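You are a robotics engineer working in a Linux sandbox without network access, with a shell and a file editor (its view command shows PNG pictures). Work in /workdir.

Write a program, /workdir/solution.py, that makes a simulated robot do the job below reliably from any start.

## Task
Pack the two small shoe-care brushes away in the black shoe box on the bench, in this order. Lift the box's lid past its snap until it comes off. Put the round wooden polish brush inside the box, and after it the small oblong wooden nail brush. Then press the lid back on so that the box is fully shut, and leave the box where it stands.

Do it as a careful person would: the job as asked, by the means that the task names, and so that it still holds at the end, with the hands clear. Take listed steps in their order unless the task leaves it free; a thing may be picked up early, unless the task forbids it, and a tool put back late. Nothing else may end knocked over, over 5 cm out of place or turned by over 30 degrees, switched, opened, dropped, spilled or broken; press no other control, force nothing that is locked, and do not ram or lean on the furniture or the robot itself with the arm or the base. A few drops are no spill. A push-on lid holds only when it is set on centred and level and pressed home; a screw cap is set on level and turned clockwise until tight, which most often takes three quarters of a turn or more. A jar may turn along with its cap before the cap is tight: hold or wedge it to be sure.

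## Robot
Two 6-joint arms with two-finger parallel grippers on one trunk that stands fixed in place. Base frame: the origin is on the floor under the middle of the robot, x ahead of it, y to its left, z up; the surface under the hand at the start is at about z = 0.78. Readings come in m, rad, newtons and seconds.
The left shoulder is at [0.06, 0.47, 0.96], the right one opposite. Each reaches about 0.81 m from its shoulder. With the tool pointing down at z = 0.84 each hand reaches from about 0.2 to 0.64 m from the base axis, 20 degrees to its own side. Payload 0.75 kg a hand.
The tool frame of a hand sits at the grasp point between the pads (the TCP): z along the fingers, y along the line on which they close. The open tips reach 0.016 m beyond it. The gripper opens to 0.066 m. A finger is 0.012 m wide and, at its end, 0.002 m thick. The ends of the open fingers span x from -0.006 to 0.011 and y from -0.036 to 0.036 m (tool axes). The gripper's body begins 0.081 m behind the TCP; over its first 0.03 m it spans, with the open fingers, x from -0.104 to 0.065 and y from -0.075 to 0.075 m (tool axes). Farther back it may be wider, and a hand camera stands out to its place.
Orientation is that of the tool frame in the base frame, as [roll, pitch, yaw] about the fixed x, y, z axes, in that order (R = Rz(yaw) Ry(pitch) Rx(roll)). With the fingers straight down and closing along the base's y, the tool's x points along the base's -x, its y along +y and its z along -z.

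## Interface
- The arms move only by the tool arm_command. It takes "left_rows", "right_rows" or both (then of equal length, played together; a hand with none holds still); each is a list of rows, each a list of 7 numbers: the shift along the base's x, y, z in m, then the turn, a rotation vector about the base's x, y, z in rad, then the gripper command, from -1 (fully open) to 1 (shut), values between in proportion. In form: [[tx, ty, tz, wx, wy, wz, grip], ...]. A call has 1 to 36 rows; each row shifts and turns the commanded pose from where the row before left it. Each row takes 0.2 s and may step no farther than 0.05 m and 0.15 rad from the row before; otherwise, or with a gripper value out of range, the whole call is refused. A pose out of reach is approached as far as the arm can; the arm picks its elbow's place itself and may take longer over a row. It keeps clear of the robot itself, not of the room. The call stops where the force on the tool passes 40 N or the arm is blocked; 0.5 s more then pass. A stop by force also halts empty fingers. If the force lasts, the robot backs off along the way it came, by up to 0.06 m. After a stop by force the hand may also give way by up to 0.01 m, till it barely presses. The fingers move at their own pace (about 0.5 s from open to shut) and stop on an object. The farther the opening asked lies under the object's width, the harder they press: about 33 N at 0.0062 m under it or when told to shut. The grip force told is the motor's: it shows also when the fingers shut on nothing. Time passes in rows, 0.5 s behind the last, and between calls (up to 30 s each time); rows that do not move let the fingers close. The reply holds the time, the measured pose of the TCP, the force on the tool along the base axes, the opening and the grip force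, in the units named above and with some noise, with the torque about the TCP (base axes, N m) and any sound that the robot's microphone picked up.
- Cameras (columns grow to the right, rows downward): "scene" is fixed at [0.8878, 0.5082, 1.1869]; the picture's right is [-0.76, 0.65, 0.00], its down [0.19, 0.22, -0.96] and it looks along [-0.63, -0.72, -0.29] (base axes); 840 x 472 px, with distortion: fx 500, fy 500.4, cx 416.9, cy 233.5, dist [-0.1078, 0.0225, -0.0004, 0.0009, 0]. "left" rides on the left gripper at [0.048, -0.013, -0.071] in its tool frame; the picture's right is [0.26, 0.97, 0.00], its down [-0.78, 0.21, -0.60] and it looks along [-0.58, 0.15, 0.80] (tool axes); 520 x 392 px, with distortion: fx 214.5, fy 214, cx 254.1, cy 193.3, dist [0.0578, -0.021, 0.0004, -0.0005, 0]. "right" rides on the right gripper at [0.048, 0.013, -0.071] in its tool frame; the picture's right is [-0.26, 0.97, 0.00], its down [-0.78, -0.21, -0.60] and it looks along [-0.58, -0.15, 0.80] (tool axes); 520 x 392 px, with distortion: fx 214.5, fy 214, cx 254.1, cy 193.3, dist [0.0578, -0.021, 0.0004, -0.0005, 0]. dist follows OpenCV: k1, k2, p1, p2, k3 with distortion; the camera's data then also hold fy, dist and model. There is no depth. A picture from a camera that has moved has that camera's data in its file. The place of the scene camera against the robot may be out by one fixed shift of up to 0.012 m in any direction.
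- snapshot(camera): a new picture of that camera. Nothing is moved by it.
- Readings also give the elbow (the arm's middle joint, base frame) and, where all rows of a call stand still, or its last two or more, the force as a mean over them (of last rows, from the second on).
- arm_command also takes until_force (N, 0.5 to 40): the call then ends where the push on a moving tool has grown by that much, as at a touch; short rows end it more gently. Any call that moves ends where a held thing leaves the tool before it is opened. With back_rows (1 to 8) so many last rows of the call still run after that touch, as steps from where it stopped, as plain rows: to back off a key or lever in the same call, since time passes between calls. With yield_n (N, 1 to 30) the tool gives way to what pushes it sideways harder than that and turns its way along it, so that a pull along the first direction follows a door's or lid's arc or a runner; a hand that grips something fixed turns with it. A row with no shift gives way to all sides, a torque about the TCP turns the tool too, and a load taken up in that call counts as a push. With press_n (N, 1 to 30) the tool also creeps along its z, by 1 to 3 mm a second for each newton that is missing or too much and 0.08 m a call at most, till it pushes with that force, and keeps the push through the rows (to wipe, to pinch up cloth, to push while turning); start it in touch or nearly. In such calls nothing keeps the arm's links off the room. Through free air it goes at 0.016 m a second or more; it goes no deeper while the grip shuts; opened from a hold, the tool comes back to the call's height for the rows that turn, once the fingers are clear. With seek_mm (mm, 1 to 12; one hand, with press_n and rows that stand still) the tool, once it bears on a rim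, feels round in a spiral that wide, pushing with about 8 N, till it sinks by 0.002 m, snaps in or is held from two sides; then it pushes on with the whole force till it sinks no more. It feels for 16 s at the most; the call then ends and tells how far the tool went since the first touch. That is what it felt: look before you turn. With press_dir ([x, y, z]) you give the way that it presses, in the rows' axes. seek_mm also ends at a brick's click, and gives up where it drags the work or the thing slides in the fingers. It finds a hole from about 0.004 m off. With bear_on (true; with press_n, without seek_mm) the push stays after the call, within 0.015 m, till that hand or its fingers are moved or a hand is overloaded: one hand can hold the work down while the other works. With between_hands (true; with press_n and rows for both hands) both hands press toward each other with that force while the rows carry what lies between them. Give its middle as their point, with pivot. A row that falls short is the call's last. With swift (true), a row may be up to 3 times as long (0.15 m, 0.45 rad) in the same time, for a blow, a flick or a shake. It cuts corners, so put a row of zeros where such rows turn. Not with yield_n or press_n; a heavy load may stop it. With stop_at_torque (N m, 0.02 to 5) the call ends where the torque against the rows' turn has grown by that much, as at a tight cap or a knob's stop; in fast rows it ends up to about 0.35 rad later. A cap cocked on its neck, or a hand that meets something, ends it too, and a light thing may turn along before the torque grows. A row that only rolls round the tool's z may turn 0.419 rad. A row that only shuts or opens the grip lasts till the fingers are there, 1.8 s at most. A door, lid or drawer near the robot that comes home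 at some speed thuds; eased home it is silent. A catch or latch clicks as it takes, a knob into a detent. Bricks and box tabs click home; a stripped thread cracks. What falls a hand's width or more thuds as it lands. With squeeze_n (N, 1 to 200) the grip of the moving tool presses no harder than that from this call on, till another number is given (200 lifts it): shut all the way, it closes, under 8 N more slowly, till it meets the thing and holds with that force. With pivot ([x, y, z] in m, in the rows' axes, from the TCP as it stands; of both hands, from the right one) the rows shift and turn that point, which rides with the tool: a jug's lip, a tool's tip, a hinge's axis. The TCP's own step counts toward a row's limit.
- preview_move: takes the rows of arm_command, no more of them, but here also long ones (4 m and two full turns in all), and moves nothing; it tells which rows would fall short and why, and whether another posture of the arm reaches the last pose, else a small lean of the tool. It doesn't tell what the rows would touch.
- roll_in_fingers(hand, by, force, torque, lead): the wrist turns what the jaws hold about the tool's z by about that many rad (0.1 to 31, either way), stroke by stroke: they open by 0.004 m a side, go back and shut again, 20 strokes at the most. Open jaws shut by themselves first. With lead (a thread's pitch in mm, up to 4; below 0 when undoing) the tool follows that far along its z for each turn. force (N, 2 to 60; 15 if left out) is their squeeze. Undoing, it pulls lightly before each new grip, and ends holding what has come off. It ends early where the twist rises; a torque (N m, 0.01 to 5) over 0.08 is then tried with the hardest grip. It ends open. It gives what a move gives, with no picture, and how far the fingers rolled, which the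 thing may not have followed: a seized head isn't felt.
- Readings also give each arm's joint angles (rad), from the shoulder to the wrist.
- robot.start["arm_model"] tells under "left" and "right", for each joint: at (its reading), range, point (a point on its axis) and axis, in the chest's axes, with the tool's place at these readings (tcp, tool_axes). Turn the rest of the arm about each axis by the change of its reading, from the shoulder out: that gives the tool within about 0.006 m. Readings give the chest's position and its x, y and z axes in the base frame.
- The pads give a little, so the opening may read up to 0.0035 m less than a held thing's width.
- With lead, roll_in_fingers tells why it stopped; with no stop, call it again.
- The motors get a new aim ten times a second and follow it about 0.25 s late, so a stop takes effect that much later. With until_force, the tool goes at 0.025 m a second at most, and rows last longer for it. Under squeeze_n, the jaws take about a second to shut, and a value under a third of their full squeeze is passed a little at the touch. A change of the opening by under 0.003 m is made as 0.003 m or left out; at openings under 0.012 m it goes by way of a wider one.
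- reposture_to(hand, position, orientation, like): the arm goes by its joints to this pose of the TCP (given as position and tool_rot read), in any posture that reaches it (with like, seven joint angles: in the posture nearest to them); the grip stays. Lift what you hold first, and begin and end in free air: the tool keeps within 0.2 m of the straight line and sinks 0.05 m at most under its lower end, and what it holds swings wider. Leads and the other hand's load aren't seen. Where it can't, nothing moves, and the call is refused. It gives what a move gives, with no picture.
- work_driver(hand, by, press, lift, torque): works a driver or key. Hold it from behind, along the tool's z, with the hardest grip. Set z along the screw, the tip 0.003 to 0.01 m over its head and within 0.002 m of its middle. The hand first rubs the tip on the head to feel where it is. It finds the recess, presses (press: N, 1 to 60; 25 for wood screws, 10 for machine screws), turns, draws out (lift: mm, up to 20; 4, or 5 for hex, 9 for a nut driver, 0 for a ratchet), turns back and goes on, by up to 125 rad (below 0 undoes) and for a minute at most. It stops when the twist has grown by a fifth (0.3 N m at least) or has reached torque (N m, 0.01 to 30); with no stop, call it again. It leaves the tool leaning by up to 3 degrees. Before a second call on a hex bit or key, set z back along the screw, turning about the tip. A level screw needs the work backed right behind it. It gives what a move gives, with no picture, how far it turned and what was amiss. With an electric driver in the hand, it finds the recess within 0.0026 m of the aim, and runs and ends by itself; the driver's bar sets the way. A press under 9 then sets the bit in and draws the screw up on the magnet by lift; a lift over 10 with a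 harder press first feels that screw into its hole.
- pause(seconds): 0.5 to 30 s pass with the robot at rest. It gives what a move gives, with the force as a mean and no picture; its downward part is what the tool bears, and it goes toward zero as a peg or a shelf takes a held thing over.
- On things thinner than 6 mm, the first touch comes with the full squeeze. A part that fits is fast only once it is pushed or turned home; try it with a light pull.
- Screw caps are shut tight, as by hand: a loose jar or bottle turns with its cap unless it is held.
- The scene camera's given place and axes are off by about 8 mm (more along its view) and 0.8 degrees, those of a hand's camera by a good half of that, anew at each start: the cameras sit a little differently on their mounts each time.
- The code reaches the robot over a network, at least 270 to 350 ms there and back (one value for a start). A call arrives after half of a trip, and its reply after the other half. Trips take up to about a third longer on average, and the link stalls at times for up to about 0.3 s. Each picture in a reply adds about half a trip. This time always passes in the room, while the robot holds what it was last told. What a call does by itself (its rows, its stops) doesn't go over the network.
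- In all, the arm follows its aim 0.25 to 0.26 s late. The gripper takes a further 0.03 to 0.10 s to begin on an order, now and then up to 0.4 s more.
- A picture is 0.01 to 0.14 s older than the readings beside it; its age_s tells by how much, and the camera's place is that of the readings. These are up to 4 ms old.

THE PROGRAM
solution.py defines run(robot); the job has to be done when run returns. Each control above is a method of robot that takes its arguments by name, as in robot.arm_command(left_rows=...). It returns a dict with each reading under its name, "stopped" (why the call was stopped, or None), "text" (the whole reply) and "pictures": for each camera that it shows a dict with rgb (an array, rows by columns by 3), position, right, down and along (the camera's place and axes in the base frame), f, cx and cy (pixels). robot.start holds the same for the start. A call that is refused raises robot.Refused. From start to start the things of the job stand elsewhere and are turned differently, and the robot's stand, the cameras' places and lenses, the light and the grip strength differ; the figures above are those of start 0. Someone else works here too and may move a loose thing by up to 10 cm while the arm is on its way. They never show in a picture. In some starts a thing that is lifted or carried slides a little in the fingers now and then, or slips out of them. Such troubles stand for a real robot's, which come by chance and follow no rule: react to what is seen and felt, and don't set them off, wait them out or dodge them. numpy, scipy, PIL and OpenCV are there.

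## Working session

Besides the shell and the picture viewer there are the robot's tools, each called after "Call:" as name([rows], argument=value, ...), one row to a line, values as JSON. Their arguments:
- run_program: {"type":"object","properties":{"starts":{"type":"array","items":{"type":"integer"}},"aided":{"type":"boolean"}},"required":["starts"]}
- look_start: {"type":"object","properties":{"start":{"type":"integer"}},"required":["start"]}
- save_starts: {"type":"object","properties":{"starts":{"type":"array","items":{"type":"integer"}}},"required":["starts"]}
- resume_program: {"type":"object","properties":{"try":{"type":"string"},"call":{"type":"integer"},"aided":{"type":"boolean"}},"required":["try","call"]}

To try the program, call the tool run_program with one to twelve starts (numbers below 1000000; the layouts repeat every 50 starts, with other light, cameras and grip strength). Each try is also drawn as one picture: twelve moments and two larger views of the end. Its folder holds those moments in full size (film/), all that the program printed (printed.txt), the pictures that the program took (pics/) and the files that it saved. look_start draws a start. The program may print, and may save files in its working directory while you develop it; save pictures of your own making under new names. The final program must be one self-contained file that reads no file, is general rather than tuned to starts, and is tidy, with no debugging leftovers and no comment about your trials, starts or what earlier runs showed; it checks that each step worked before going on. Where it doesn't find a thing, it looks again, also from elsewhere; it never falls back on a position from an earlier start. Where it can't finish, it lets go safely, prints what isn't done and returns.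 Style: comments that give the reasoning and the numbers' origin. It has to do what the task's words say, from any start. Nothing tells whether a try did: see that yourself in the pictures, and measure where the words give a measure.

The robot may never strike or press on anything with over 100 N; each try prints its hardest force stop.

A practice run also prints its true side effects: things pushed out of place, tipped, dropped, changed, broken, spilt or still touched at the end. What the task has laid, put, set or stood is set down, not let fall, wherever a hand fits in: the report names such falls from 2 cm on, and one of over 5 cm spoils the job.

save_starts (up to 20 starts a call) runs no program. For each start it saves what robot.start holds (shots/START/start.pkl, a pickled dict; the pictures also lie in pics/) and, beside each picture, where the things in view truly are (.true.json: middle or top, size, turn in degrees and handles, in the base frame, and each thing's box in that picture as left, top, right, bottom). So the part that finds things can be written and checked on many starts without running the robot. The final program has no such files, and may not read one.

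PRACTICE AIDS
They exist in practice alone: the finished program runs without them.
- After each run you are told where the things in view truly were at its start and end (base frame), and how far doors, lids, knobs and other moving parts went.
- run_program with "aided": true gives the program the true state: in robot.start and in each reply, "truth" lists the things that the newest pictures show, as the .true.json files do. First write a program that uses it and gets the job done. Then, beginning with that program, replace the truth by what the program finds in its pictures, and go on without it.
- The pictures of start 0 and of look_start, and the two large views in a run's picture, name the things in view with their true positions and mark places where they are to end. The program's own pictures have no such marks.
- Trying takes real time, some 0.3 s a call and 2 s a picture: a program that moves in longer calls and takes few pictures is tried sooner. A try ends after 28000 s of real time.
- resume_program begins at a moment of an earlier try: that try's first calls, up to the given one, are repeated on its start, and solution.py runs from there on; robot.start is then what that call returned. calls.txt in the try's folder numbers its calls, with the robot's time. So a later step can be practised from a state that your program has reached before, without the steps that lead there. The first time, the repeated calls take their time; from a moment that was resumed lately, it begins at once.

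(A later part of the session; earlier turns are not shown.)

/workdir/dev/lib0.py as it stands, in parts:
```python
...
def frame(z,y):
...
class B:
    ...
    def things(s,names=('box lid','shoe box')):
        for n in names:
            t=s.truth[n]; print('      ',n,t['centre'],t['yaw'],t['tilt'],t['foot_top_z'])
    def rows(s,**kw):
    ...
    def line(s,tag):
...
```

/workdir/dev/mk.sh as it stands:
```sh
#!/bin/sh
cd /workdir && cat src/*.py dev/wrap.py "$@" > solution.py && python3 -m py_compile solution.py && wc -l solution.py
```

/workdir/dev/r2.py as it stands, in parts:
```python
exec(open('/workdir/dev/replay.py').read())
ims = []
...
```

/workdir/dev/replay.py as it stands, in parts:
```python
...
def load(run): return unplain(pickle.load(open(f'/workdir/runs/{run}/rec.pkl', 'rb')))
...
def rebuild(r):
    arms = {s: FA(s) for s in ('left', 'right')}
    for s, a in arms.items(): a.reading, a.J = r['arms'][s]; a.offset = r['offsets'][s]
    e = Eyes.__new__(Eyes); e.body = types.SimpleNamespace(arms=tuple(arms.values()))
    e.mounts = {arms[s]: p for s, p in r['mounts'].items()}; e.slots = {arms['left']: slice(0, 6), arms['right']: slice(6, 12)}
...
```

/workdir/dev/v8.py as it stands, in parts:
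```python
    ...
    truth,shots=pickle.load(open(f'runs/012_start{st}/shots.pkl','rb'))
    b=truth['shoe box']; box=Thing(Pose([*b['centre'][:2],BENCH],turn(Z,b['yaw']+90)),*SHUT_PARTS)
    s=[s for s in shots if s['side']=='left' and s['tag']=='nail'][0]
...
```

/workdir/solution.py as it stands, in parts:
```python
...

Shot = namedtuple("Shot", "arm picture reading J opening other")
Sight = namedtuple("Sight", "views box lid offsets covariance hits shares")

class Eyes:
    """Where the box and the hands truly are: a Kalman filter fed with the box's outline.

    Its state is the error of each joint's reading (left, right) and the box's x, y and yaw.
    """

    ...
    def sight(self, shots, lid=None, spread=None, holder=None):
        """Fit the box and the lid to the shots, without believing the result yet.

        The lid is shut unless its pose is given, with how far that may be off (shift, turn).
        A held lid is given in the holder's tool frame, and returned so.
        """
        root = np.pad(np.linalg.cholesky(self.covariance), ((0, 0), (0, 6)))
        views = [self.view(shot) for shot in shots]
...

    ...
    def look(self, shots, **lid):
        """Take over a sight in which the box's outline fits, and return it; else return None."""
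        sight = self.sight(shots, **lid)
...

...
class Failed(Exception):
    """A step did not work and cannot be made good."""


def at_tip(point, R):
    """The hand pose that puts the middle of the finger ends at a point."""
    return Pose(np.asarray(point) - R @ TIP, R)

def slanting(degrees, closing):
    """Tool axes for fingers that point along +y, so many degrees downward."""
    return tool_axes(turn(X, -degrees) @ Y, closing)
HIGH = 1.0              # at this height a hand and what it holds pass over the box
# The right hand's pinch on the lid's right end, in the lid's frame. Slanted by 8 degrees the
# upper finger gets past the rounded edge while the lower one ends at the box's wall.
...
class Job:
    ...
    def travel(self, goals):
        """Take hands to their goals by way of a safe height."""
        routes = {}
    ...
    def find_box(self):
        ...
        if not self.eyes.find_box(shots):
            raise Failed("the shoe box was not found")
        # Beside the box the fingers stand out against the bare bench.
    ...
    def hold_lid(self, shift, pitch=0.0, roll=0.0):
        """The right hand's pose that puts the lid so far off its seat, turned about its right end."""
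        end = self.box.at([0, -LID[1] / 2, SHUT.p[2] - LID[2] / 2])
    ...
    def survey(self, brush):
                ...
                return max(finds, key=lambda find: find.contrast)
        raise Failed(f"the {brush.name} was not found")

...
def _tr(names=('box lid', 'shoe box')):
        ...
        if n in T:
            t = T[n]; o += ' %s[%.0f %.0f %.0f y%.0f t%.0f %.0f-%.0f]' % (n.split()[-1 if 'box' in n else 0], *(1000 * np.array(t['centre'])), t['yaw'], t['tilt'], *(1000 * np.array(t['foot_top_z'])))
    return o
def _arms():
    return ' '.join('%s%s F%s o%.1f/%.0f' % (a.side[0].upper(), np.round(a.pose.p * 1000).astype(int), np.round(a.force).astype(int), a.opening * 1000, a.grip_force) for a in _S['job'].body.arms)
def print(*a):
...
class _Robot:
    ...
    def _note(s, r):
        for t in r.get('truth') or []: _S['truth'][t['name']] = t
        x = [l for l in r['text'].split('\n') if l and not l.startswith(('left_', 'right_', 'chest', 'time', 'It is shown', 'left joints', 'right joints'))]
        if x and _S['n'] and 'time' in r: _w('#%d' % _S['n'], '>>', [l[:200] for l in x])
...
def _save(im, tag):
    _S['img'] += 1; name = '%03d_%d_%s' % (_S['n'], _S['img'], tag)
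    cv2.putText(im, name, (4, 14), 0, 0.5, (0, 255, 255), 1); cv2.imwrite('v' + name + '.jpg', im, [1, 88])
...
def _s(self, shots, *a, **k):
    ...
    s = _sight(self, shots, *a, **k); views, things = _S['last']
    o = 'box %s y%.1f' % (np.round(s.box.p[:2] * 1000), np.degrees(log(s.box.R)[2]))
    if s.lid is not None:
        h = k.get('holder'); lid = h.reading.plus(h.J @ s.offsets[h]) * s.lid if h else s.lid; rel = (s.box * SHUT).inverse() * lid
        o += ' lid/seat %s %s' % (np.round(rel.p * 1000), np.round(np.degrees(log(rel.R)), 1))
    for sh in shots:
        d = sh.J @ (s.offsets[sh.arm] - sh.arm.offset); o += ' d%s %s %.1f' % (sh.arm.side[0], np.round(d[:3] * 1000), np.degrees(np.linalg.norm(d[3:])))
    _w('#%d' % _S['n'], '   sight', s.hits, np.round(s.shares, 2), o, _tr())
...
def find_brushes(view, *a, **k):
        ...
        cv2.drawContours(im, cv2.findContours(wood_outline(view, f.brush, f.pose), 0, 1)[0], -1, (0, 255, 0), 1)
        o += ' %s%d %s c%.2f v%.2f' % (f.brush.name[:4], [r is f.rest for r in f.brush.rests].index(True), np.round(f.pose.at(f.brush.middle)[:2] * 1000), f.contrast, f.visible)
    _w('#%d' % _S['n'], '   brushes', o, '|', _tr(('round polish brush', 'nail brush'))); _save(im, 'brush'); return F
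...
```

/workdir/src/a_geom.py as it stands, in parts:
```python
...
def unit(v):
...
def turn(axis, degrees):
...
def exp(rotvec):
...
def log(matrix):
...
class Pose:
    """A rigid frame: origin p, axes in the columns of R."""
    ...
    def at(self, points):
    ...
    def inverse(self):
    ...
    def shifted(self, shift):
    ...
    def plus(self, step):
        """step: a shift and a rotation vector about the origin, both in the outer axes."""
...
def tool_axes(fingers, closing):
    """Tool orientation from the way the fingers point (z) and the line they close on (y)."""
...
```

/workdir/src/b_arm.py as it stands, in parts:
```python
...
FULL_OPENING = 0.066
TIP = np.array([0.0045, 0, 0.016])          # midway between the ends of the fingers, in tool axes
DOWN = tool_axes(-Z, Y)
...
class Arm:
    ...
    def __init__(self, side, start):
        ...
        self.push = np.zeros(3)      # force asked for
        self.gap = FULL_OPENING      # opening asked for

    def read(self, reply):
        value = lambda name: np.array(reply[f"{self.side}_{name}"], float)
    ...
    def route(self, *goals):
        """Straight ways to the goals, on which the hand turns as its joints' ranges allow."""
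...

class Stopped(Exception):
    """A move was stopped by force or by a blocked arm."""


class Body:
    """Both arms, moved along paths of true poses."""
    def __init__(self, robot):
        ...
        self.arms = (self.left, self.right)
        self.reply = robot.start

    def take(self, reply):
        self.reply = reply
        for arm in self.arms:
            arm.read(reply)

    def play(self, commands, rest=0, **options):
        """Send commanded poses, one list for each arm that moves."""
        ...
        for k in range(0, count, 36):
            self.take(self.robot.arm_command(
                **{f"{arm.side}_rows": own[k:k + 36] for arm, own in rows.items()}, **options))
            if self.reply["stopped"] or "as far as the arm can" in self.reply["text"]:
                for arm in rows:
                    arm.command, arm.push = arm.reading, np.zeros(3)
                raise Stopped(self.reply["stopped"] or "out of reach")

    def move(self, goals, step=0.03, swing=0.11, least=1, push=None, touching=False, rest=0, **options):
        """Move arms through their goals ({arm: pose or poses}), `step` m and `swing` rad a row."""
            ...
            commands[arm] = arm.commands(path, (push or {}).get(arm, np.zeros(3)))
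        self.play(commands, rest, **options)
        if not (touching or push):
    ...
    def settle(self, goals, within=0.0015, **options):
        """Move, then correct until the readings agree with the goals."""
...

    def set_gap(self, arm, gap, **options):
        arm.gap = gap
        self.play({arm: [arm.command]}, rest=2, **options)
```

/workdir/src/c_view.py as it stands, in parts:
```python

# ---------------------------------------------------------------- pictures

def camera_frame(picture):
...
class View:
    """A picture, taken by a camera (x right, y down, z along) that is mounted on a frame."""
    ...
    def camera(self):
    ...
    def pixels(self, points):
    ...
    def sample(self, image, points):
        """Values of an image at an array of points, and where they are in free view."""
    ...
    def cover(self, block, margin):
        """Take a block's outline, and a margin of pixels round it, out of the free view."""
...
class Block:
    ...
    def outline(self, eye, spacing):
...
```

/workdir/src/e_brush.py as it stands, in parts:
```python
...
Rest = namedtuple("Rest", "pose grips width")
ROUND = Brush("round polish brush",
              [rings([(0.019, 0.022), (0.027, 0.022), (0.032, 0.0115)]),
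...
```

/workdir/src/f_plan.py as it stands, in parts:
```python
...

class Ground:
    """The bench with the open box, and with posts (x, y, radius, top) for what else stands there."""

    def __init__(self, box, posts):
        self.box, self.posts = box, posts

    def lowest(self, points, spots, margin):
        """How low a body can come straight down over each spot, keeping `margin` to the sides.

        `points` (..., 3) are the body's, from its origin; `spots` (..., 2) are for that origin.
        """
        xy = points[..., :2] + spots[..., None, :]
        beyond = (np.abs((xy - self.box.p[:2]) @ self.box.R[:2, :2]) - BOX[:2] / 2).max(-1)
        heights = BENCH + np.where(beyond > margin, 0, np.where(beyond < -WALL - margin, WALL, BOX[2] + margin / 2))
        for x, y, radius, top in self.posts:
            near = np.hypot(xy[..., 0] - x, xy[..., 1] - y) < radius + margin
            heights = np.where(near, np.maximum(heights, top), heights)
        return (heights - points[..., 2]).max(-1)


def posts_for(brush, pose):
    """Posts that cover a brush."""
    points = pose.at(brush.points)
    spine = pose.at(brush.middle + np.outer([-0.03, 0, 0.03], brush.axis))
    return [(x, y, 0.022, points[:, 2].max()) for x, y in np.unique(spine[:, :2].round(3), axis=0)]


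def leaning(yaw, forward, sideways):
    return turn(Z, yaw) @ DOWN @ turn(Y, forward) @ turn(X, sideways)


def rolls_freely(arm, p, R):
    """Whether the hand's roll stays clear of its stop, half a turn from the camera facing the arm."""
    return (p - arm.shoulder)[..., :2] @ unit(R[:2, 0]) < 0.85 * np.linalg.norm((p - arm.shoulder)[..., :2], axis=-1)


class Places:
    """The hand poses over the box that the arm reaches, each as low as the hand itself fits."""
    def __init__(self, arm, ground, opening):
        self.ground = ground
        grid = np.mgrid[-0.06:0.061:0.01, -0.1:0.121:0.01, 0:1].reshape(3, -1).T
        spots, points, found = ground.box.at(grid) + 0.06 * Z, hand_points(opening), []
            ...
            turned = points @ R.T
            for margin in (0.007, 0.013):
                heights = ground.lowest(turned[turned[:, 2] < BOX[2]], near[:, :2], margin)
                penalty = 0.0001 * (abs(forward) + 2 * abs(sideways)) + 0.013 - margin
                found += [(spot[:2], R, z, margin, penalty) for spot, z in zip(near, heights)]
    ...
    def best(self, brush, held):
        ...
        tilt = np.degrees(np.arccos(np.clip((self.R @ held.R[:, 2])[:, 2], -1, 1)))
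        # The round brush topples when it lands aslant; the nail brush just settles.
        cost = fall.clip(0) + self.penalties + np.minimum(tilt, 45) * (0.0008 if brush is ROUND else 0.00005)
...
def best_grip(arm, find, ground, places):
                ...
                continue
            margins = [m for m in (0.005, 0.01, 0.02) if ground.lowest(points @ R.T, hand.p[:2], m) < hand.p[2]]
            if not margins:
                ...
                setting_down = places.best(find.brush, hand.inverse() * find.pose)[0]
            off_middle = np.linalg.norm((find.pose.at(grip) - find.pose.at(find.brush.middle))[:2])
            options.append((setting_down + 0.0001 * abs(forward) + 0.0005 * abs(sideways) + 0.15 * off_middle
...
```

View /workdir/dev/o.png

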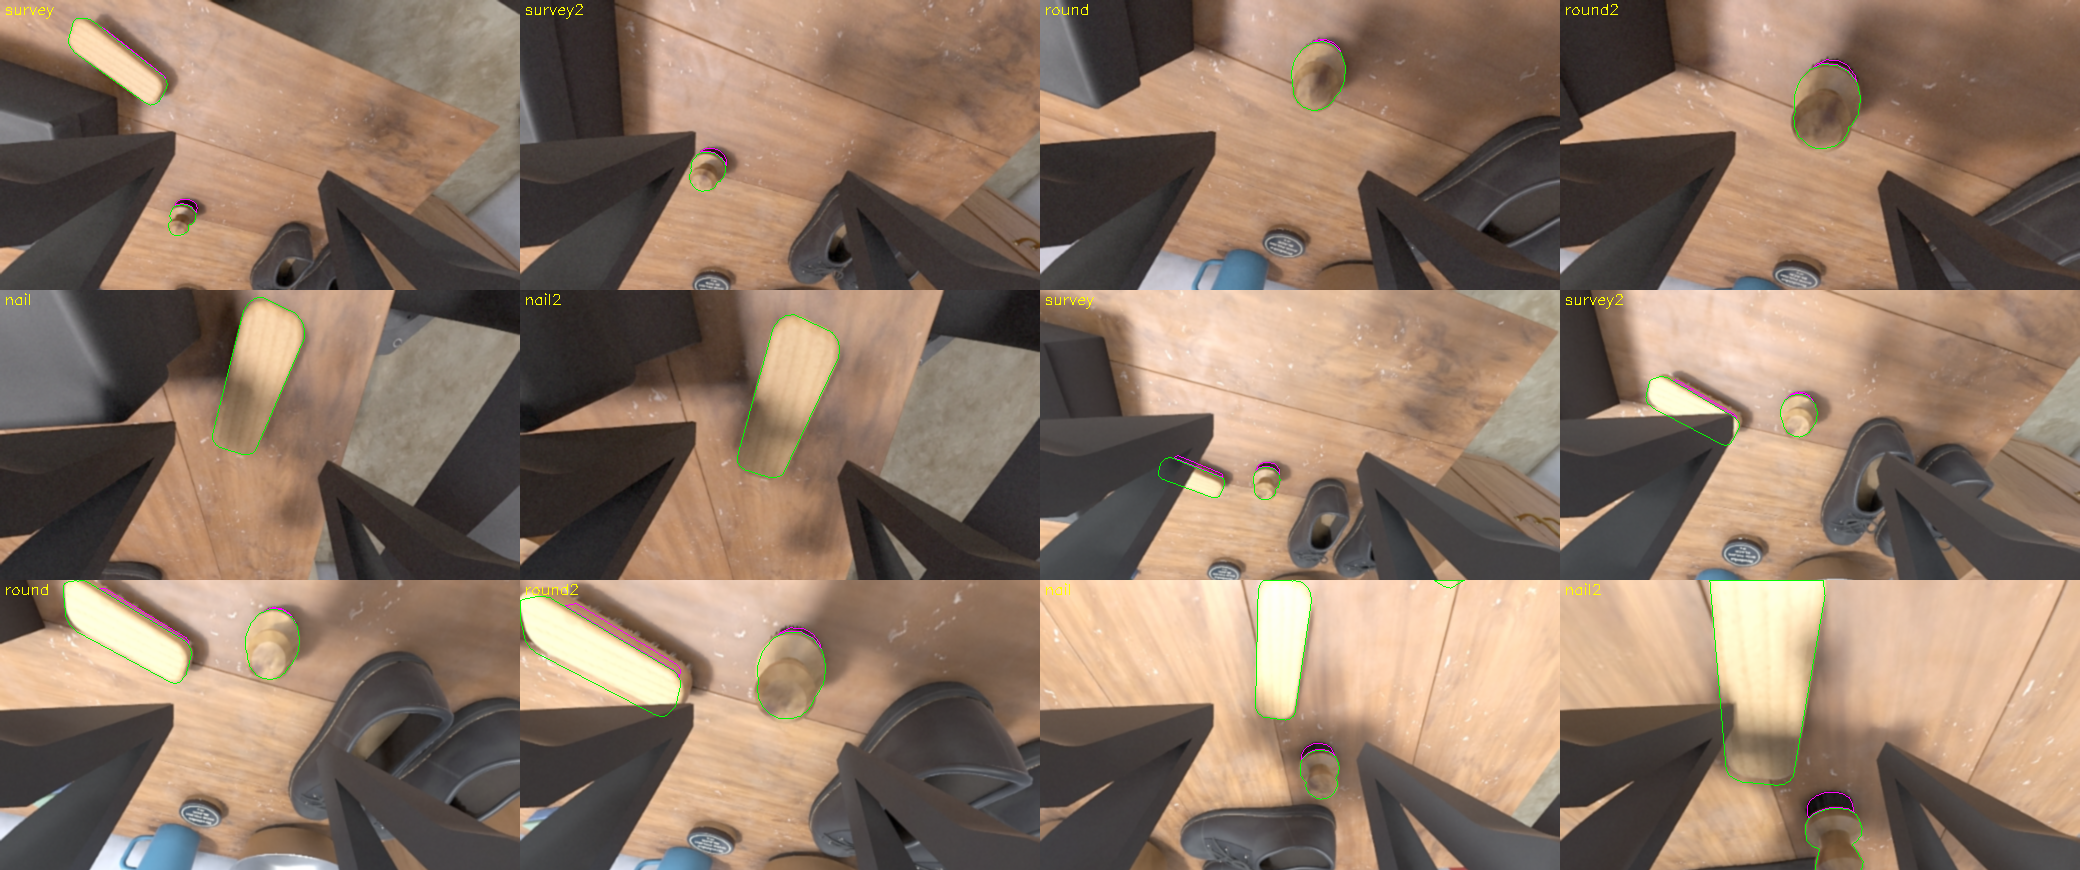

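```bash
cd /workdir; python3 - <<'E'
s=open('src/f_plan.py').read()
a=s.index("class Ground:"); b=s.index("def posts_for(")
s=s[:a]+'''class Ground:
    """A height map of the bench with the open box, and with posts (x, y, radius, top) for the rest."""
    CELL = 0.002
    CORNER = np.array([0.0, -0.5])

    def __init__(self, box, posts):
        self.box, self.grown = box, {}
        xy = np.moveaxis(np.mgrid[:450, :550], 0, -1) * self.CELL + self.CORNER
        beyond = (np.abs((xy - box.p[:2]) @ box.R[:2, :2]) - BOX[:2] / 2).max(-1)
        self.heights = np.where(beyond > 0, 0, np.where(beyond < -WALL, WALL, BOX[2])).astype(np.float32)
        for x, y, radius, top in posts:
            i, j = np.rint(([x, y] - self.CORNER) / self.CELL).astype(int)
            post = cv2.circle(np.zeros_like(self.heights), (j, i), int(radius / self.CELL), top - BENCH, -1)
            self.heights = np.maximum(self.heights, post)

    def lowest(self, points, spots, margin):
        """How low a body can come straight down over each spot, keeping `margin` to the sides.

        `points` (..., 3) are the body's, from its origin; `spots` (..., 2) are for that origin.
        """
        if margin not in self.grown:
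            disc = cv2.getStructuringElement(cv2.MORPH_ELLIPSE, (2 * round(margin / self.CELL) + 1,) * 2)
            self.grown[margin] = BENCH + cv2.dilate(self.heights + (self.heights > 0.02) * margin / 2, disc)
        cells = np.rint((points[..., :2] + spots[..., None, :] - self.CORNER) / self.CELL).astype(int)
        i, j = np.moveaxis(cells.clip(0, np.array(self.heights.shape) - 1), -1, 0)
        return (self.grown[margin][i, j] - points[..., 2]).max(-1)


def clutter(view, find):
    """Posts for what is not bench round a brush. None of it is taken to be higher than a shoe."""
    points = np.mgrid[-0.1:0.101:0.01, -0.1:0.101:0.01, 0:1].reshape(3, -1).T + [*middle_of(find)[:2], BENCH]
    own = cv2.dilate(np.maximum(*silhouette(view, find.brush, find.pose)), np.ones((21, 21)))
    brown, seen = view.sample(np.maximum(cv2.blur(view.brown, (5, 5)), own), points[None])
    return [(x, y, 0.006, BENCH + 0.1) for x, y, _ in points[(seen & (brown < 0.15))[0]]]


'''+s[b:]
s=s.replace("grid = np.mgrid[-0.06:0.061:0.01, -0.1:0.121:0.01, 0:1]","grid = np.mgrid[-0.06:0.061:0.01, -0.02:0.121:0.01, 0:1]")
s=s.replace("for margin in (0.007, 0.013):","for margin in (0.006, 0.012):").replace("+ 0.013 - margin","+ 0.012 - margin")
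s=s.replace("for m in (0.005, 0.01, 0.02) if","for m in (0.004, 0.01, 0.02) if")
s=s.replace("(find.pose.at(grip) - find.pose.at(find.brush.middle))[:2]","(find.pose.at(grip) - middle_of(find))[:2]")
open('src/f_plan.py','w').write(s)

s=open('src/b_arm.py').read()
s=s.replace('''        self.gap = FULL_OPENING      # opening asked for
''','''        self.gap = FULL_OPENING      # opening asked for
        self.load = None             # pose of what the fingers hold, in the tool frame
''')
s=s.replace('''class Stopped(Exception):
    """A move was stopped by force or by a blocked arm."""
''','''class Setback(Exception):
    """A step did not work this time."""
''')
s=s.replace('''        self.reply = robot.start

    def take(self, reply):
        self.reply = reply
        for arm in self.arms:
            arm.read(reply)
''','''        self.sounds = ""

    def take(self, reply):
        self.sounds += " ".join(line for line in reply["text"].splitlines() if line.startswith("heard"))
        for arm in self.arms:
            arm.read(reply)
            # Nothing that is carried here is under 0.02 m thick.
            if arm.opening < 0.018:
                arm.load = None
''')
s=s.replace('''            self.take(self.robot.arm_command(
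                **{f"{arm.side}_rows": own[k:k + 36] for arm, own in rows.items()}, **options))
            if self.reply["stopped"] or "as far as the arm can" in self.reply["text"]:
                for arm in rows:
                    arm.command, arm.push = arm.reading, np.zeros(3)
                raise Stopped(self.reply["stopped"] or "out of reach")
''','''            reply = self.robot.arm_command(**{f"{arm.side}_rows": own[k:k + 36] for arm, own in rows.items()})
            self.take(reply)
            if reply["stopped"] or "as far as the arm can" in reply["text"]:
                for arm in rows:
                    arm.command, arm.push = arm.reading, np.zeros(3)
                raise Setback(reply["stopped"] or "a pose was out of reach")
''')
s=s.replace("def play(self, commands, rest=0, **options):","def play(self, commands, rest=0):")
s=s.replace("touching=False, rest=0, **options):","touching=False, rest=0):").replace("self.play(commands, rest, **options)","self.play(commands, rest)")
s=s.replace('''    def set_gap(self, arm, gap, **options):
        arm.gap = gap
        self.play({arm: [arm.command]}, rest=2, **options)''','''    def set_gap(self, arm, gap):
        arm.gap, arm.load = gap, None
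        self.play({arm: [arm.command]}, rest=2)''')
open('src/b_arm.py','w').write(s)
E
cat > src/g_eyes.py <<'E'


# ---------------------------------------------------------------- keeping track by the hand cameras

Shot = namedtuple("Shot", "arm picture reading J opening other")


class Sight(namedtuple("Sight", "box lid offsets covariance hits shares")):
    """The box and the lid as fitted to some shots; hits and shares are for the two in turn."""

    def fits(self, k, hits):
        # Shadows and the label hide up to a third of an outline; a wrong fit covers under half.
        return self.hits[k] >= hits and self.shares[k] > 0.55

    @property
    def merit(self):
        return np.dot(self.hits, self.shares)


class Eyes:
    """Where the box and the hands truly are: a Kalman filter fed with the box's outline.

    Its state is the error of each joint's reading (left, right) and the box's x, y and yaw.
    """

    def __init__(self, body):
        self.body = body
        pictures = body.robot.start["pictures"]
        self.given = {arm: arm.reading.inverse() * camera_frame(pictures[arm.side]) for arm in body.arms}
        self.mounts = dict(self.given)
        self.slots = dict(zip(body.arms, (slice(0, 6), slice(6, 12))))
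        self.last_q = {arm: arm.q for arm in body.arms}
        self.box = None
        # Joint errors of 1.5 degrees make up the hands' stated error of 2 to 6 degrees.
        self.covariance = np.diag(np.r_[np.full(12, np.radians(1.5)), 0.03, 0.03, 0.2] ** 2)

    def shoot(self, arm, picture=None):
        picture = picture or self.body.robot.snapshot(camera=arm.side)["pictures"][arm.side]
        # Play and sag make the joints' errors wander as the posture changes.
        wander = min(0.002 + 0.02 * np.abs(arm.q - self.last_q[arm]).max(), 0.012)
        self.covariance[self.slots[arm], self.slots[arm]] += wander ** 2 * np.eye(6)
        self.last_q[arm] = arm.q
        other = next(other for other in self.body.arms if other is not arm)
        return Shot(arm, picture, camera_frame(picture) * self.given[arm].inverse(), arm.J, arm.opening,
                    (other.pose, other.opening))

    def box_may_have_moved(self, shift, yaw):
        self.covariance[12:, 12:] += np.diag([shift, shift, yaw]) ** 2

    def view(self, shot):
        view = View(shot.picture, shot.reading.plus(shot.J @ shot.arm.offset), self.mounts[shot.arm])
        other_pose, other_opening = shot.other
        for piece in (0, 1):
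            for corners, _ in finger_parts(shot.opening, piece):
                view.cover(Block(view.pose.at(corners)), 3)
            for corners, _ in finger_parts(other_opening, piece):
                view.cover(Block(other_pose.at(corners)), 6)
        for corners in HAND:
            view.cover(Block(other_pose.at(corners)), 6)
        if shot.arm is self.body.left and shot.arm.load:
            view.cover(Block(view.pose.at(BRUSH_IN_HAND)), 3)
        return view

    def fit_mount(self, shots):
        """Find a camera's true place on its hand from where it sees the open finger tips."""
        arm = shots[0].arm
        views = [View(shot.picture, self.given[arm]) for shot in shots]
        fingers = Thing(Pose(), *finger_parts(shots[0].opening, 0))
        # The stated errors: some 4 mm, more along the view, and half a degree.
        root = np.kron(np.eye(2), self.given[arm].R) * [0.004, 0.004, 0.007, 0.007, 0.007, 0.007]
        fit = fit_outlines(views, [fingers], dict.fromkeys(views, root))
        self.mounts[arm] = views[0].camera
        # A third of the model's outline lies across the fingers, and dark things hide more.
        return fit.shares[fingers] > 0.35

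    def sight(self, shots, box=None, lid=None, spread=(0.002, 0.02)):
        """Fit the box and the lid to the shots, without believing the result yet.

        The lid is in the right hand if that holds something, else at `lid`, else on its seat;
        `spread` tells by what shift and turn it may be off. The result has it where the
        argument had it: in the hand's frame or in the base frame.
        """
        right = self.body.right
        root = np.pad(np.linalg.cholesky(self.covariance), ((0, 0), (0, 6)))
        views = [self.view(shot) for shot in shots]
        movers = {view: shot.J @ root[self.slots[shot.arm]] for view, shot in zip(views, shots)}
        things = [Thing(box or self.box, *([BOX_PART] if lid or right.load else SHUT_PARTS))]
        movers[things[0]] = np.eye(6)[:, [0, 1, 5]] @ root[12:]
        loose = np.c_[np.zeros((6, 15)), np.diag(np.repeat(spread, 3))]
        if right.load:
            # A held lid turns about the fingers.
            things.append(Thing(right.pose, (right.load.at(LID_PART[0]), LID_PART[1])))
            movers[things[1]] = loose + right.J @ root[self.slots[right]]
        elif lid:
            things.append(Thing(lid, LID_PART))
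            movers[things[1]] = loose
        fit = fit_outlines(views, things, movers)
        offsets = {arm: arm.offset + (root @ fit.state)[slot] for arm, slot in self.slots.items()}
        if right.load:
            lid = right.reading.plus(right.J @ offsets[right]).inverse() * things[1].pose * right.load
        elif lid:
            lid = things[1].pose
        return Sight(things[0].pose, lid, offsets, root @ fit.covariance @ root.T,
                     [fit.hits[thing] for thing in things], [fit.shares[thing] for thing in things])

    def believe(self, sight):
        self.box, self.covariance = sight.box, sight.covariance
        for arm, offset in sight.offsets.items():
            arm.offset = offset

    def look(self, shots, **lid):
        """Take over a sight in which the box's outline fits, and return it; else return None."""
        sight = self.sight(shots, **lid)
        if not sight.fits(0, 10):
            return None
        self.believe(sight)
        return sight

    def find_box(self, shots, guesses):
        """Fit the box afresh from each guess, and believe the best if it is good."""
        self.covariance[12:], self.covariance[:, 12:] = 0, 0
        self.box_may_have_moved(0.02, 0.12)
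        best = max((self.sight(shots, guess) for guess in guesses), key=lambda sight: sight.merit)
        if best.hits[0] < 35 or best.shares[0] < 0.7:
            return False
        self.believe(best)
        return True

    def guess_box(self, shots):
        """Places on the whole bench that look like the shut box: colourless, with brown all round."""
        x, y, yaw = np.mgrid[0.3:0.75:0.015, -0.45:0.45:0.015, -90:90:10].reshape(3, -1)
        inside = np.mgrid[-0.8:0.81:0.8, -0.84:0.85:0.42].reshape(2, -1).T * LID[:2] / 2
        sides = np.array([(1, 0)] * 5 + [(-1, 0)] * 5 + [(0, 1)] * 3 + [(0, -1)] * 3)
        along = np.r_[np.tile(np.linspace(-0.8, 0.8, 5), 2), np.tile([-0.7, 0, 0.7], 2)]
        outside = sides * (LID[:2] / 2 + 0.025) + np.abs(sides[:, ::-1]) * along[:, None] * LID[:2] / 2

        def turned(flat):
            return (flat @ [1, 1j]) * np.exp(1j * np.radians(yaw))[:, None]

        def placed(flat, z):
            spots = turned(flat) + (x + 1j * y)[:, None]
            return np.stack(np.broadcast_arrays(spots.real, spots.imag, z), -1)

        score = np.zeros(len(x))
        for view in map(self.view, shots):
            # Before a side that faces the camera the bench shows at its foot, else behind its top.
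            to_eye = view.camera.p[:2] @ [1, 1j] - (x + 1j * y)[:, None] - turned(outside)
            z = np.where((to_eye * turned(sides).conj()).real > 0, BENCH, BENCH + BOX[2])
            for points, sign in ((placed(inside, BENCH + BOX[2]), -1), (placed(outside, z), 1)):
                for k in range(0, len(x), 20000):
                    brown, seen = view.sample(view.brown, points[k:k + 20000])
                    # A point that disagrees tells more than one that agrees.
                    score[k:k + 20000] += np.sum(seen * (np.minimum(sign * (brown - 0.5), 0.4) * 2.5 - 0.4), 1)
        guesses = []
        for _ in range(6):
            k = score.argmax()
            guesses.append(Pose([x[k], y[k], BENCH], turn(Z, yaw[k])))
            score[(np.hypot(x - x[k], y - y[k]) < 0.04) & (np.abs(yaw - yaw[k]) < 25)] = -np.inf
        return guesses
E
cat >> src/d_things.py <<'E'
BRUSH_IN_HAND = span((-0.05, 0.055), (-0.02, 0.02), (-0.005, 0.05))
E
cat > src/h_job.py <<'E'


# ---------------------------------------------------------------- the job

class Failed(Exception):
    """A step did not work and cannot be made good."""


def at_tip(point, R):
    """The hand pose that puts the middle of the finger ends at a point."""
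    return Pose(np.asarray(point) - R @ TIP, R)


def slanting(degrees, closing):
    """Tool axes for fingers that point along +y, so many degrees downward."""
    return tool_axes(turn(X, -degrees) @ Y, closing)


def apart(a, b):
    return np.linalg.norm((a - b)[:2])


HIGH = 1.0              # at this height a hand and what it holds pass over the box
# The right hand's pinch on the lid's right end, in the lid's frame. Slanted by 8 degrees the
# upper finger gets past the rounded edge while the lower one ends at the box's wall.
PINCH = Pose([0, -BOX[1] / 2 - 0.0125, 0.003], slanting(8, Z))
# Where the left camera sees all of the box between and above its fingers, in the box's frame.
OVERVIEW = Pose([-0.1, 0.08, 0.3], leaning(-20, 0, 0))
# Places from which the left camera searches the bench; the first one shows nearly all of it.
LOOKOUTS = [(0.25, 0.2), (0.33, 0.29), (0.33, 0.11), (0.45, 0.2), (0.25, 0.36), (0.45, 0.34), (0.27, 0.0)]


class Job:
    def __init__(self, robot):
        self.body = Body(robot)
        self.left, self.right = self.body.arms
        self.eyes = Eyes(self.body)
        self.snapped = True     # whether the lid's snap holds
        self.lid = None         # where the lid lies, when it is neither held nor on its seat
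        self.packed = {}        # the brushes in the box, with their poses in its frame

    @property
    def box(self):
        return self.eyes.box

    def shoot(self, *arms):
        return [self.eyes.shoot(arm) for arm in arms or self.body.arms]

    def travel(self, goals):
        """Take hands to their goals by way of a safe height."""
        routes = {}
        for arm, goal in goals.items():
            ends = [pose.shifted(Z * max(HIGH - pose.p[2], 0)) for pose in (arm.pose, goal)]
            routes[arm] = arm.route(*ends, goal)
        self.body.move(routes, step=0.04, swing=0.14)

    def draw_back(self, *arms):
        """Take hands that reach in from the side away from the box, gently at first."""
        for way, step in ((0.012, 0.003), (0.05, 0.02)):
            self.body.move({arm: arm.pose.shifted(-way * unit(arm.pose.R[:, 2] * [1, 1, 0])) for arm in arms},
                           step=step, touching=True)
        self.eyes.box_may_have_moved(0.008, 0.04)
        for arm in arms:
            arm.gap = FULL_OPENING

    def insist(self, step, tries):
        for attempt in range(tries):
            try:
                return step(attempt)
            except Setback as setback:
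                trouble = setback
                print(f"Setback: {trouble}")
        raise Failed(trouble)

    # ------------------------------------------------------------ the box

    def find_box(self, shots):
        """Find the shut box from these shots and from others, taken beside where it seems to be."""
        for x, y, z in ((-0.12, 0.35, 0.23), (-0.2, 0.2, 0.3), (-0.1, 0.26, 0.33)):
            found = self.eyes.find_box(shots, self.eyes.guess_box(shots))
            middle = self.box.p if found else np.array([0.5, 0, BENCH])
            # Beside the box the fingers stand out against the bare bench.
            self.travel({arm: Pose(middle + [x, side * y, z], leaning(0, 10, 0))
                         for arm, side in zip(self.body.arms, (1, -1))})
            shots = shots[-2:] + self.shoot()
            mounted = [self.eyes.fit_mount([shot for shot in shots if shot.arm is arm]) for arm in self.body.arms]
            if self.eyes.find_box(shots, self.eyes.guess_box(shots)) and all(mounted):
                return
        raise Failed("the shoe box was not found")

    def check_box(self, *arms):
        if not self.eyes.look(self.shoot(*arms), lid=self.lid):
            raise Setback("the box is not where it was")

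    def pry(self, squeeze):
        """Work the lid's right end up past the snap, and tell whether that was heard to give.

        The box is lighter than the snap is strong, so it must be held down, and its walls can
        only be held by friction. The hands squeeze it from its ends just under the lid's skirt.
        The right hand then rolls about its far finger, which stays put on the wall, so that its
        near finger rises under the skirt.
        """
        left, right = self.body.arms
        brace_R = tool_axes([0, -1, -1], X)
        pry_R = turn(Z, 3) @ slanting(25, -X)      # turned a little, so that the far finger bears

        def poses(gap, lift=0.0):
            # The skirt ends 0.084 m up, and the round brush, which may stand close by, 0.062 m.
            return {left: self.box * at_tip([0, BOX[1] / 2 + gap, 0.066 + gap], brace_R),
                    right: self.box * at_tip([0, -BOX[1] / 2 - gap, 0.066 + lift + gap / 3], pry_R)}

        self.travel(poses(0.06))
        self.check_box()
        left.gap, right.gap = 0.0, 0.03
        try:
            self.body.move(poses(0.015), step=0.015)
            self.check_box()
            self.body.settle(poses(0.003), step=0.006)
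            push = {left: -squeeze * self.box.R[:, 1], right: squeeze * self.box.R[:, 1]}
            self.body.sounds = ""
            self.body.move(poses(-0.002), least=8, push=push, rest=2)
            start = poses(-0.002, 0.008)[right]
            self.body.move({right: start}, least=3, push=push, rest=1)
            far_tip = start.at([0.002, -0.016, TIP[2]])
            rolled = [start.turned(turn(self.box.R[:, 1], angle), far_tip) for angle in range(0, 55, 6)]
            for k in (3, 6, 9):
                self.body.move({right: rolled[k - 2:k + 1]}, least=2, push=push, rest=1)
            # Rolled as far as the hand may go, the fingers spread to lift the rest of the way.
            for gap in (0.037, 0.044, 0.05):
                if "pop" not in self.body.sounds:
                    self.body.set_gap(right, gap)
            right.gap = 0.03
            self.body.move({right: rolled[6].shifted(-0.012 * Z)}, least=5, push=push)
        finally:
            self.draw_back(left, right)
        return "pop" in self.body.sounds

    # ------------------------------------------------------------ the lid

    def see_held_lid(self):
        sight = self.eyes.look(self.shoot(), spread=(0.005, 0.05))
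        if not (self.right.load and sight and sight.fits(1, 25)):
            raise Setback("the lid is not seen in the hand over the box")
        self.right.load = sight.lid

    def find_lid(self):
        """Find the lid that no hand holds: self.lid is its pose, or None if it is on its seat."""
        seat = self.box * SHUT
        self.travel({self.left: self.box * OVERVIEW, self.right: seat * PINCH.shifted([0, -0.07, 0.02])})
        shots = self.shoot()
        sight = max((self.eyes.sight(shots, lid=guess, spread=(0.012, 0.07)) for guess in (seat, self.lid or seat)),
                    key=lambda sight: sight.merit)
        if not (sight.fits(0, 10) and sight.fits(1, 25)):
            raise Setback("the lid is not seen")
        self.eyes.believe(sight)
        # A skirt that stands on the rim lifts that side by 0.032 m.
        off = (self.box * SHUT).inverse() * sight.lid
        self.lid = sight.lid if off.at(LID_PART[0])[::2, 2].max() + LID[2] / 2 > 0.014 else None

    def take_lid(self):
        """Pinch the loose lid at its right end and lift it clear of the box."""
        right = self.right

        def pinch(depth):
            return (self.lid or self.box * SHUT.shifted(0.001 * Z)) * PINCH.shifted(depth * Y)

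        try:
            self.body.settle({right: pinch(-0.02)}, step=0.015)
            self.check_box(right)
            self.body.settle({right: pinch(-0.005)}, step=0.006)
            self.body.move({right: pinch(0.004)}, step=0.003, touching=True, rest=1)
            self.eyes.box_may_have_moved(0.003, 0.01)
            self.check_box()
            self.body.set_gap(right, 0.0)
            if not 0.028 < right.opening < 0.042:
                raise Setback("the fingers missed the lid")
            right.load = right.pose.inverse() * pinch(0) * PINCH.inverse()
            # The far end droops in the pinch, and would jam on the box if it lagged behind.
            lifted = right.pose.turned(turn(self.box.R[:, 0], 3), right.pose.p).shifted(0.07 * Z)
            self.body.move({right: lifted}, step=0.008, touching=True)
            self.eyes.box_may_have_moved(0.003, 0.01)
            self.see_held_lid()
        except Setback:
            self.let_lid_go()
            raise

    def let_lid_go(self):
        if self.right.load:
            self.body.move({self.right: self.holding_lid([0, 0, 0.004])}, step=0.006, touching=True)
        self.body.set_gap(self.right, 0.05)
        self.draw_back(self.right)

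    def holding_lid(self, shift, pitch=0.0, roll=0.0):
        """The right hand's pose that puts the lid so far off its seat, turned about its right end."""
        end = SHUT.at([0, -LID[1] / 2, -LID[2] / 2])
        lid = SHUT.turned(turn(X, pitch) @ turn(Y, -roll), end).shifted(shift)
        return self.box * lid * self.right.load.inverse()

    def open_box(self, attempt):
        if self.snapped:
            if attempt:
                self.find_box([])
            # After two tries without the sound, a lift will show whether the lid is loose.
            if not self.pry((18, 24, 14)[attempt % 3]) and attempt < 2:
                raise Setback("the lid's snap did not give")
            self.snapped = "pop" not in self.body.sounds
        self.find_lid()
        self.take_lid()
        self.snapped = False
        # The lid stays in the hand: lying on the bench it would leave no edge to get under.
        self.body.move({self.right: [self.holding_lid([0, 0, 0.065]), self.holding_lid([-0.02, -0.31, 0.065])]},
                       step=0.015)

    def set_lid_on(self):
        """Lower the lid corner first, so that the box's walls guide it.

        The lower finger reaches under the skirt as far as the wall, so the lid comes down too
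        far right, and too near the robot, and is moved home against the walls.
        """
        right = self.right
        self.travel({self.left: self.box * OVERVIEW})
        self.body.move({right: self.holding_lid([0, -0.02, 0.06], 3)}, step=0.02)
        self.see_held_lid()
        self.body.settle({right: self.holding_lid([-0.005, -0.012, 0.048], 6, 5)}, step=0.01, swing=0.03)
        self.see_held_lid()
        try:
            for stage in (([-0.005, -0.012, 0.026], 6, 5), ([0.001, -0.012, 0.026], 6, 5), ([0, -0.012, 0.012], 6, 0),
                          ([0, 0, 0.012], 6, 0), ([0, 0, 0.004], 0, 0)):
                self.body.move({right: self.holding_lid(*stage)}, step=0.004, swing=0.012, touching=True)
        finally:
            self.body.set_gap(right, 0.05)
            self.draw_back(right)

    def press_lid(self):
        right = self.right

        def pose(height):
            return self.box * at_tip([0, 0, SHUT.p[2] + LID[2] / 2 + height], DOWN)

        right.gap = 0.0
        self.travel({self.left: self.box * Pose([-0.12, 0.27, 0.28], DOWN), right: pose(0.03)})
        self.body.settle({right: pose(0.004)}, step=0.008)
        self.body.sounds = ""
        try:
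            for force in (5, 12, 20, 28):
                self.body.move({right: pose(0)}, least=3, push={right: -force * Z}, rest=3)
        finally:
            self.body.move({right: pose(0.1)}, step=0.015, touching=True)
            right.gap = FULL_OPENING

    def close_box(self, attempt):
        if not self.right.load:
            self.find_lid()
            if self.lid:
                self.take_lid()
        if self.right.load:
            self.set_lid_on()
            self.find_lid()
        if self.lid:
            raise Setback("the lid sits askew")
        self.press_lid()
        self.find_lid()

    # ------------------------------------------------------------ the brushes

    def see_bench(self):
        """The left camera's view, and the brushes on the bench in it."""
        shots = self.shoot(self.left)
        self.eyes.look(shots, lid=self.lid)
        view = self.eyes.view(shots[0])
        view.cover(Block(self.box.at(BOX_PART[0])), 3)
        # The bench's near edge lies 0.25 m before the box's middle at the most, its back wall 0.4 m behind.
        return view, find_brushes(view, lambda p: 0.22 < p[0] < 0.8 and -0.3 < p[1] < 0.55)

    def search(self, brush, lookouts, hints=()):
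        """Look for a brush on the bench, going close to whatever may be it.

        Returns the find and posts for what stands round it, or None.
        """
        hints, lookouts, examined, others = list(hints), list(lookouts), [], []
        while hints or lookouts:
            if hints:
                examined.append(hints.pop(0))
                away = unit((examined[-1] - self.left.shoulder) * [1, 1, 0])
                pose = Pose([*(examined[-1] - 0.02 * away)[:2], 0.97], tool_axes(-Z, np.cross(Z, away)))
            else:
                pose = Pose([*lookouts.pop(0), 1.04], DOWN)
            self.travel({self.left: pose})
            view, finds = self.see_bench()
            for find in sorted(finds, key=lambda find: (find.brush is brush, find.contrast), reverse=True):
                spot = middle_of(find)
                sure = find.visible > 0.75 and np.linalg.norm(spot - view.camera.p) < 0.33
                if sure and find.brush is brush:
                    others += [other for other in finds if other is not find]
                    return find, [post for other in others if apart(middle_of(other), spot) > 0.035
                                  for post in posts_for(other.brush, other.pose)]
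                others.append(find)
                if not sure and all(apart(spot, other) > 0.03 for other in examined + hints):
                    hints.insert(0 if find.brush is brush else len(hints), spot)
        return None

    def in_box(self):
        return Ground(self.box, [post for brush, pose in self.packed.items() for post in posts_for(brush, self.box * pose)])

    def pick(self, find, posts):
        """Grip a brush, looking again at each stage of the way down, and lift it."""
        left, brush = self.left, find.brush
        places = Places(left, self.in_box(), find.rest.width + 0.012)

        def plan(view=None):
            # Clutter is only guessed from its outline, so it must not rule out every grip.
            for others in (posts + (clutter(view, find) if view else []), posts):
                grip = best_grip(left, find, Ground(self.box, others), places)
                if grip:
                    return grip
            raise Setback(f"the {brush.name} cannot be reached")

        def again(within):
            view, finds = self.see_bench()
            near = [new for new in finds if new.brush is brush and new.visible > 0.4
                    and apart(middle_of(new), middle_of(find)) < within]
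            if not near:
                raise Setback(f"the {brush.name} is not where it was")
            return view, max(near, key=lambda new: new.contrast)

        self.travel({left: plan().shifted(0.08 * Z)})
        view, find = again(0.03)
        grip = plan(view)
        self.body.settle({left: left.route(grip.shifted(0.04 * Z))}, step=0.015)
        _, close = again(0.015)
        grip = grip.shifted((middle_of(close) - middle_of(find)) * [1, 1, 0])
        find = close
        left.gap = min(find.rest.width + 0.024, FULL_OPENING)
        self.body.settle({left: [grip.shifted(0.025 * Z), grip]}, step=0.008, within=0.002)
        _, find = again(0.01)
        self.body.set_gap(left, 0.0)
        if abs(left.opening - find.rest.width) > 0.008:
            raise Setback(f"the fingers missed the {brush.name}")
        left.load = left.pose.inverse() * find.pose
        self.body.move({left: left.pose.shifted(0.04 * Z)}, step=0.012)

    def put(self, brush):
        """Set the held brush down in the box."""
        left, held = self.left, self.left.load
        gap = left.opening + 0.014

        def plan():
            place = Places(left, self.in_box(), gap).best(brush, held)[1]
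            return place, place.shifted(Z * (HIGH - 0.015 - place.p[2]))

        self.travel({left: plan()[1]})
        self.eyes.look(self.shoot(left), lid=self.lid)
        place, above = plan()
        self.body.settle({left: left.route(above)}, within=0.003)
        self.eyes.look(self.shoot(left), lid=self.lid)
        self.body.move({left: [above, place.shifted(0.015 * Z)]}, step=0.012)
        self.body.move({left: place}, step=0.005, touching=True)
        if not left.load:
            raise Setback(f"the {brush.name} slipped out")
        self.packed[brush] = self.box.inverse() * left.pose * held
        self.body.set_gap(left, gap)
        self.body.move({left: above}, step=0.015, touching=True)
        left.gap = FULL_OPENING

    def pack(self, brush):
        left = self.left
        if not left.load:
            if left.opening < 0.05:
                self.body.set_gap(left, min(left.opening + 0.02, FULL_OPENING))
                self.body.move({left: left.pose.shifted(Z * max(HIGH - left.pose.p[2], 0))}, step=0.02, touching=True)
            left.gap = FULL_OPENING
            found = self.search(brush, LOOKOUTS)
            if not found:
                raise Setback(f"the {brush.name} was not found")
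            self.pick(*found)
        self.put(brush)

    def work(self):
        pictures = self.body.robot.start["pictures"]
        self.find_box([self.eyes.shoot(arm, pictures[arm.side]) for arm in self.body.arms])
        self.insist(self.open_box, 6)
        for brush in (ROUND, NAIL):
            self.insist(lambda attempt: self.pack(brush), 6)
        self.insist(self.close_box, 6)


def run(robot):
    try:
        Job(robot).work()
    except Failed as failure:
        print(f"Not done: {failure}")
E
cat > dev/wrap.py <<'E'


# ======== practice-only logging (not part of the final program)
import pickle, traceback, builtins, os, sys
_run, _fit, _find, _sight, _Job, _play = run, fit_outlines, find_brushes, Eyes.sight, Job, Body.play
_log = open('log.txt', 'w'); _S = dict(n=0, truth={}, job=None, rec=[], img=0, t=0)
np.set_printoptions(precision=3, suppress=True, linewidth=220)
def _w(*a): builtins.print(*a, file=_log, flush=True)
_ALL = ('box lid', 'shoe box', 'round polish brush', 'nail brush'); _last = {}
def _tr(names=('box lid', 'shoe box'), changed=False):
    T = _S['truth']; o = ''
    for n in names:
        if n in T:
            t = T[n]; x = ' %s[%.0f %.0f %.0f y%.0f t%.0f %.0f-%.0f]' % (n.split()[-1 if 'box' in n else 0], *(1000 * np.array(t['centre'])), t['yaw'], t['tilt'], *(1000 * np.array(t['foot_top_z'])))
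            if not changed or _last.get(n) != x: o += x
            if changed: _last[n] = x
    return o
def _arms(arms):
    return ' '.join('%s%s F%s o%.1f/%.0f' % (a.side[0].upper(), np.round(a.pose.p * 1000).astype(int), np.round(a.force).astype(int), a.opening * 1000, a.grip_force) for a in arms)
def _where():
    f = sys._getframe(2); names = []
    while f:
        if isinstance(f.f_locals.get('self'), _Job) and f.f_code.co_name not in ('work', 'insist', '<lambda>', '<genexpr>'): names.append(f.f_code.co_name)
        f = f.f_back
    return '<'.join(names[:2])
def print(*a):
    _w('#%d' % _S['n'], '!!', *a); builtins.print('#%d' % _S['n'], str(a[0])[:110])
def _p(self, commands, *a, **k):
    try: _play(self, commands, *a, **k)
    finally: _w('#%d' % _S['n'], '%.0fs' % _S['t'], _where(), _arms(commands), '|', _tr(_ALL, True))
Body.play = _p
class _Robot:
    def __init__(s, r): s._r = r; s.start = r.start; s.Refused = r.Refused; s._note(r.start)
    def _note(s, r):
        for t in r.get('truth') or []: _S['truth'][t['name']] = t
        _S['t'] = r.get('time', _S['t'])
        x = [l for l in r['text'].split('\n') if l and not l.startswith(('left_', 'right_', 'chest', 'time', 'It is shown', 'left joints', 'right joints'))]
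        if x and _S['n'] and 'time' in r: _w('#%d' % _S['n'], '>>', [l[:200] for l in x])
    def __getattr__(s, name):
        def call(**k):
            r = getattr(s._r, name)(**k); _S['n'] += 1; s._note(r); return r
        return call
def _save(im, tag):
    _S['img'] += 1; name = '%03d_%d_%s' % (_S['n'], _S['img'], tag)
    cv2.putText(im, name, (4, 14), 0, 0.5, (0, 255, 255), 1); cv2.imwrite('v' + name + '.jpg', im, [1, 88])
def _bgr(v): return np.ascontiguousarray((255 * (v.rgb[..., ::-1] / 255.) ** .65).astype(np.uint8))
def fit_outlines(views, things, movers):
    f = _fit(views, things, movers); _S['last'] = (views, things)
    if len(things[0].parts) == 2 and things[0].parts[0][0][:, 2].max() < .05: _w('#%d' % _S['n'], '   mount', list(f.hits.values()), np.round(list(f.shares.values()), 2), np.round(f.state, 1))
    return f
def _s(self, shots, *a, **k):
    if _S.get('shots') is not shots:
        _S['rec'].append(dict(n=_S['n'], shots=[s._replace(arm=s.arm.side)._asdict() for s in shots], a=a, k=k, box=self.box, cov=self.covariance.copy(), loads={m.side: m.load for m in self.body.arms},
                          offsets={m.side: m.offset for m in self.body.arms}, mounts={m.side: p for m, p in self.mounts.items()}, truth=dict(_S['truth']), arms={m.side: (m.reading, m.J) for m in self.body.arms}))
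        _S['best'] = -1
    _S['shots'] = shots
    s = _sight(self, shots, *a, **k); views, things = _S['last']
    if s.merit <= _S['best']: return s
    _S['best'] = s.merit
    o = 'box %s y%.1f' % (np.round(s.box.p[:2] * 1000), np.degrees(log(s.box.R)[2]))
    if s.lid is not None:
        h = self.body.right; lid = h.reading.plus(h.J @ s.offsets[h]) * s.lid if h.load else s.lid; rel = (s.box * SHUT).inverse() * lid
        o += ' lid/seat %s %s' % (np.round(rel.p * 1000), np.round(np.degrees(log(rel.R)), 1))
    for sh in shots[-2:]:
        d = sh.J @ (s.offsets[sh.arm] - sh.arm.offset); o += ' d%s %s %.1f' % (sh.arm.side[0], np.round(d[:3] * 1000), np.degrees(np.linalg.norm(d[3:])))
    _w('#%d' % _S['n'], '   sight', s.hits, np.round(s.shares, 2), o, '|', _tr(_ALL, True))
    for v, sh in list(zip(views, shots))[-2:]:
        im = _bgr(v); own, P, _, S, free = edge_strengths(v, things, 3)
        for u, st, fr, ow in zip(v.pixels(P), S, free, own):
            if fr: cv2.circle(im, (int(u[0] * 4), int(u[1] * 4)), 5, ((0, 255, 0) if ow is things[0] else (255, 255, 0)) if st[2:5].max() > .1 and abs(st.argmax() - 3) < 2 else ((0, 0, 255) if ow is things[0] else (255, 0, 255)), -1, cv2.LINE_AA, 2)
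        _save(im, sh.arm.side)
    return s
Eyes.sight = _s
def find_brushes(view, *a, **k):
    F = _find(view, *a, **k); im = _bgr(view); o = ''
    for f in F:
        for m, c in zip(silhouette(view, f.brush, f.pose), ((0, 255, 0), (255, 0, 255))): cv2.drawContours(im, cv2.findContours(m.copy(), 0, 1)[0], -1, c, 1)
        o += ' %s%d %s c%.2f v%.2f' % (f.brush.name[:4], [r is f.rest for r in f.brush.rests].index(True), np.round(middle_of(f)[:2] * 1000), f.contrast, f.visible)
    _w('#%d' % _S['n'], '   brushes', o); _save(im, 'brush'); return F
class Job(_Job):
    def __init__(self, robot):
        super().__init__(robot); _S['job'] = self
def _plain(x):
    if isinstance(x, Pose): return ('Pose', x.p, x.R)
    if isinstance(x, dict): return {k: _plain(v) for k, v in x.items()}
    if isinstance(x, (list, tuple)): return [_plain(v) for v in x]
    return x
def run(robot):
    try: _run(_Robot(robot))
    except Exception:
        _w(traceback.format_exc()); builtins.print('CRASH', traceback.format_exc()[-300:])
    _w('end', _tr(_ALL))
    if KEEP: pickle.dump(_plain(_S['rec']), open('rec.pkl', 'wb'))
KEEP = True
E
python3 - <<'E'
s=open('dev/replay.py').read()
s=s.replace("a.offset = r['offsets'][s]","a.offset = r['offsets'][s]; a.load = r['loads'][s]").replace("arms=tuple(arms.values()))","arms=tuple(arms.values()), **arms)")
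open('dev/replay.py','w').write(s)
E
python3 - <<'E'
exec(open('/workdir/dev/env.py').read())
print(leaning(0,10,0)[:,2])
E
sh dev/mk.sh; df -h /workdir | tail -1; du -sh runs/018_start12
```

```text
[-0.174  0.    -0.985]
1460 solution.py
/dev/vda        252G  1.8G   80G   3% /
39M	runs/018_start12
```

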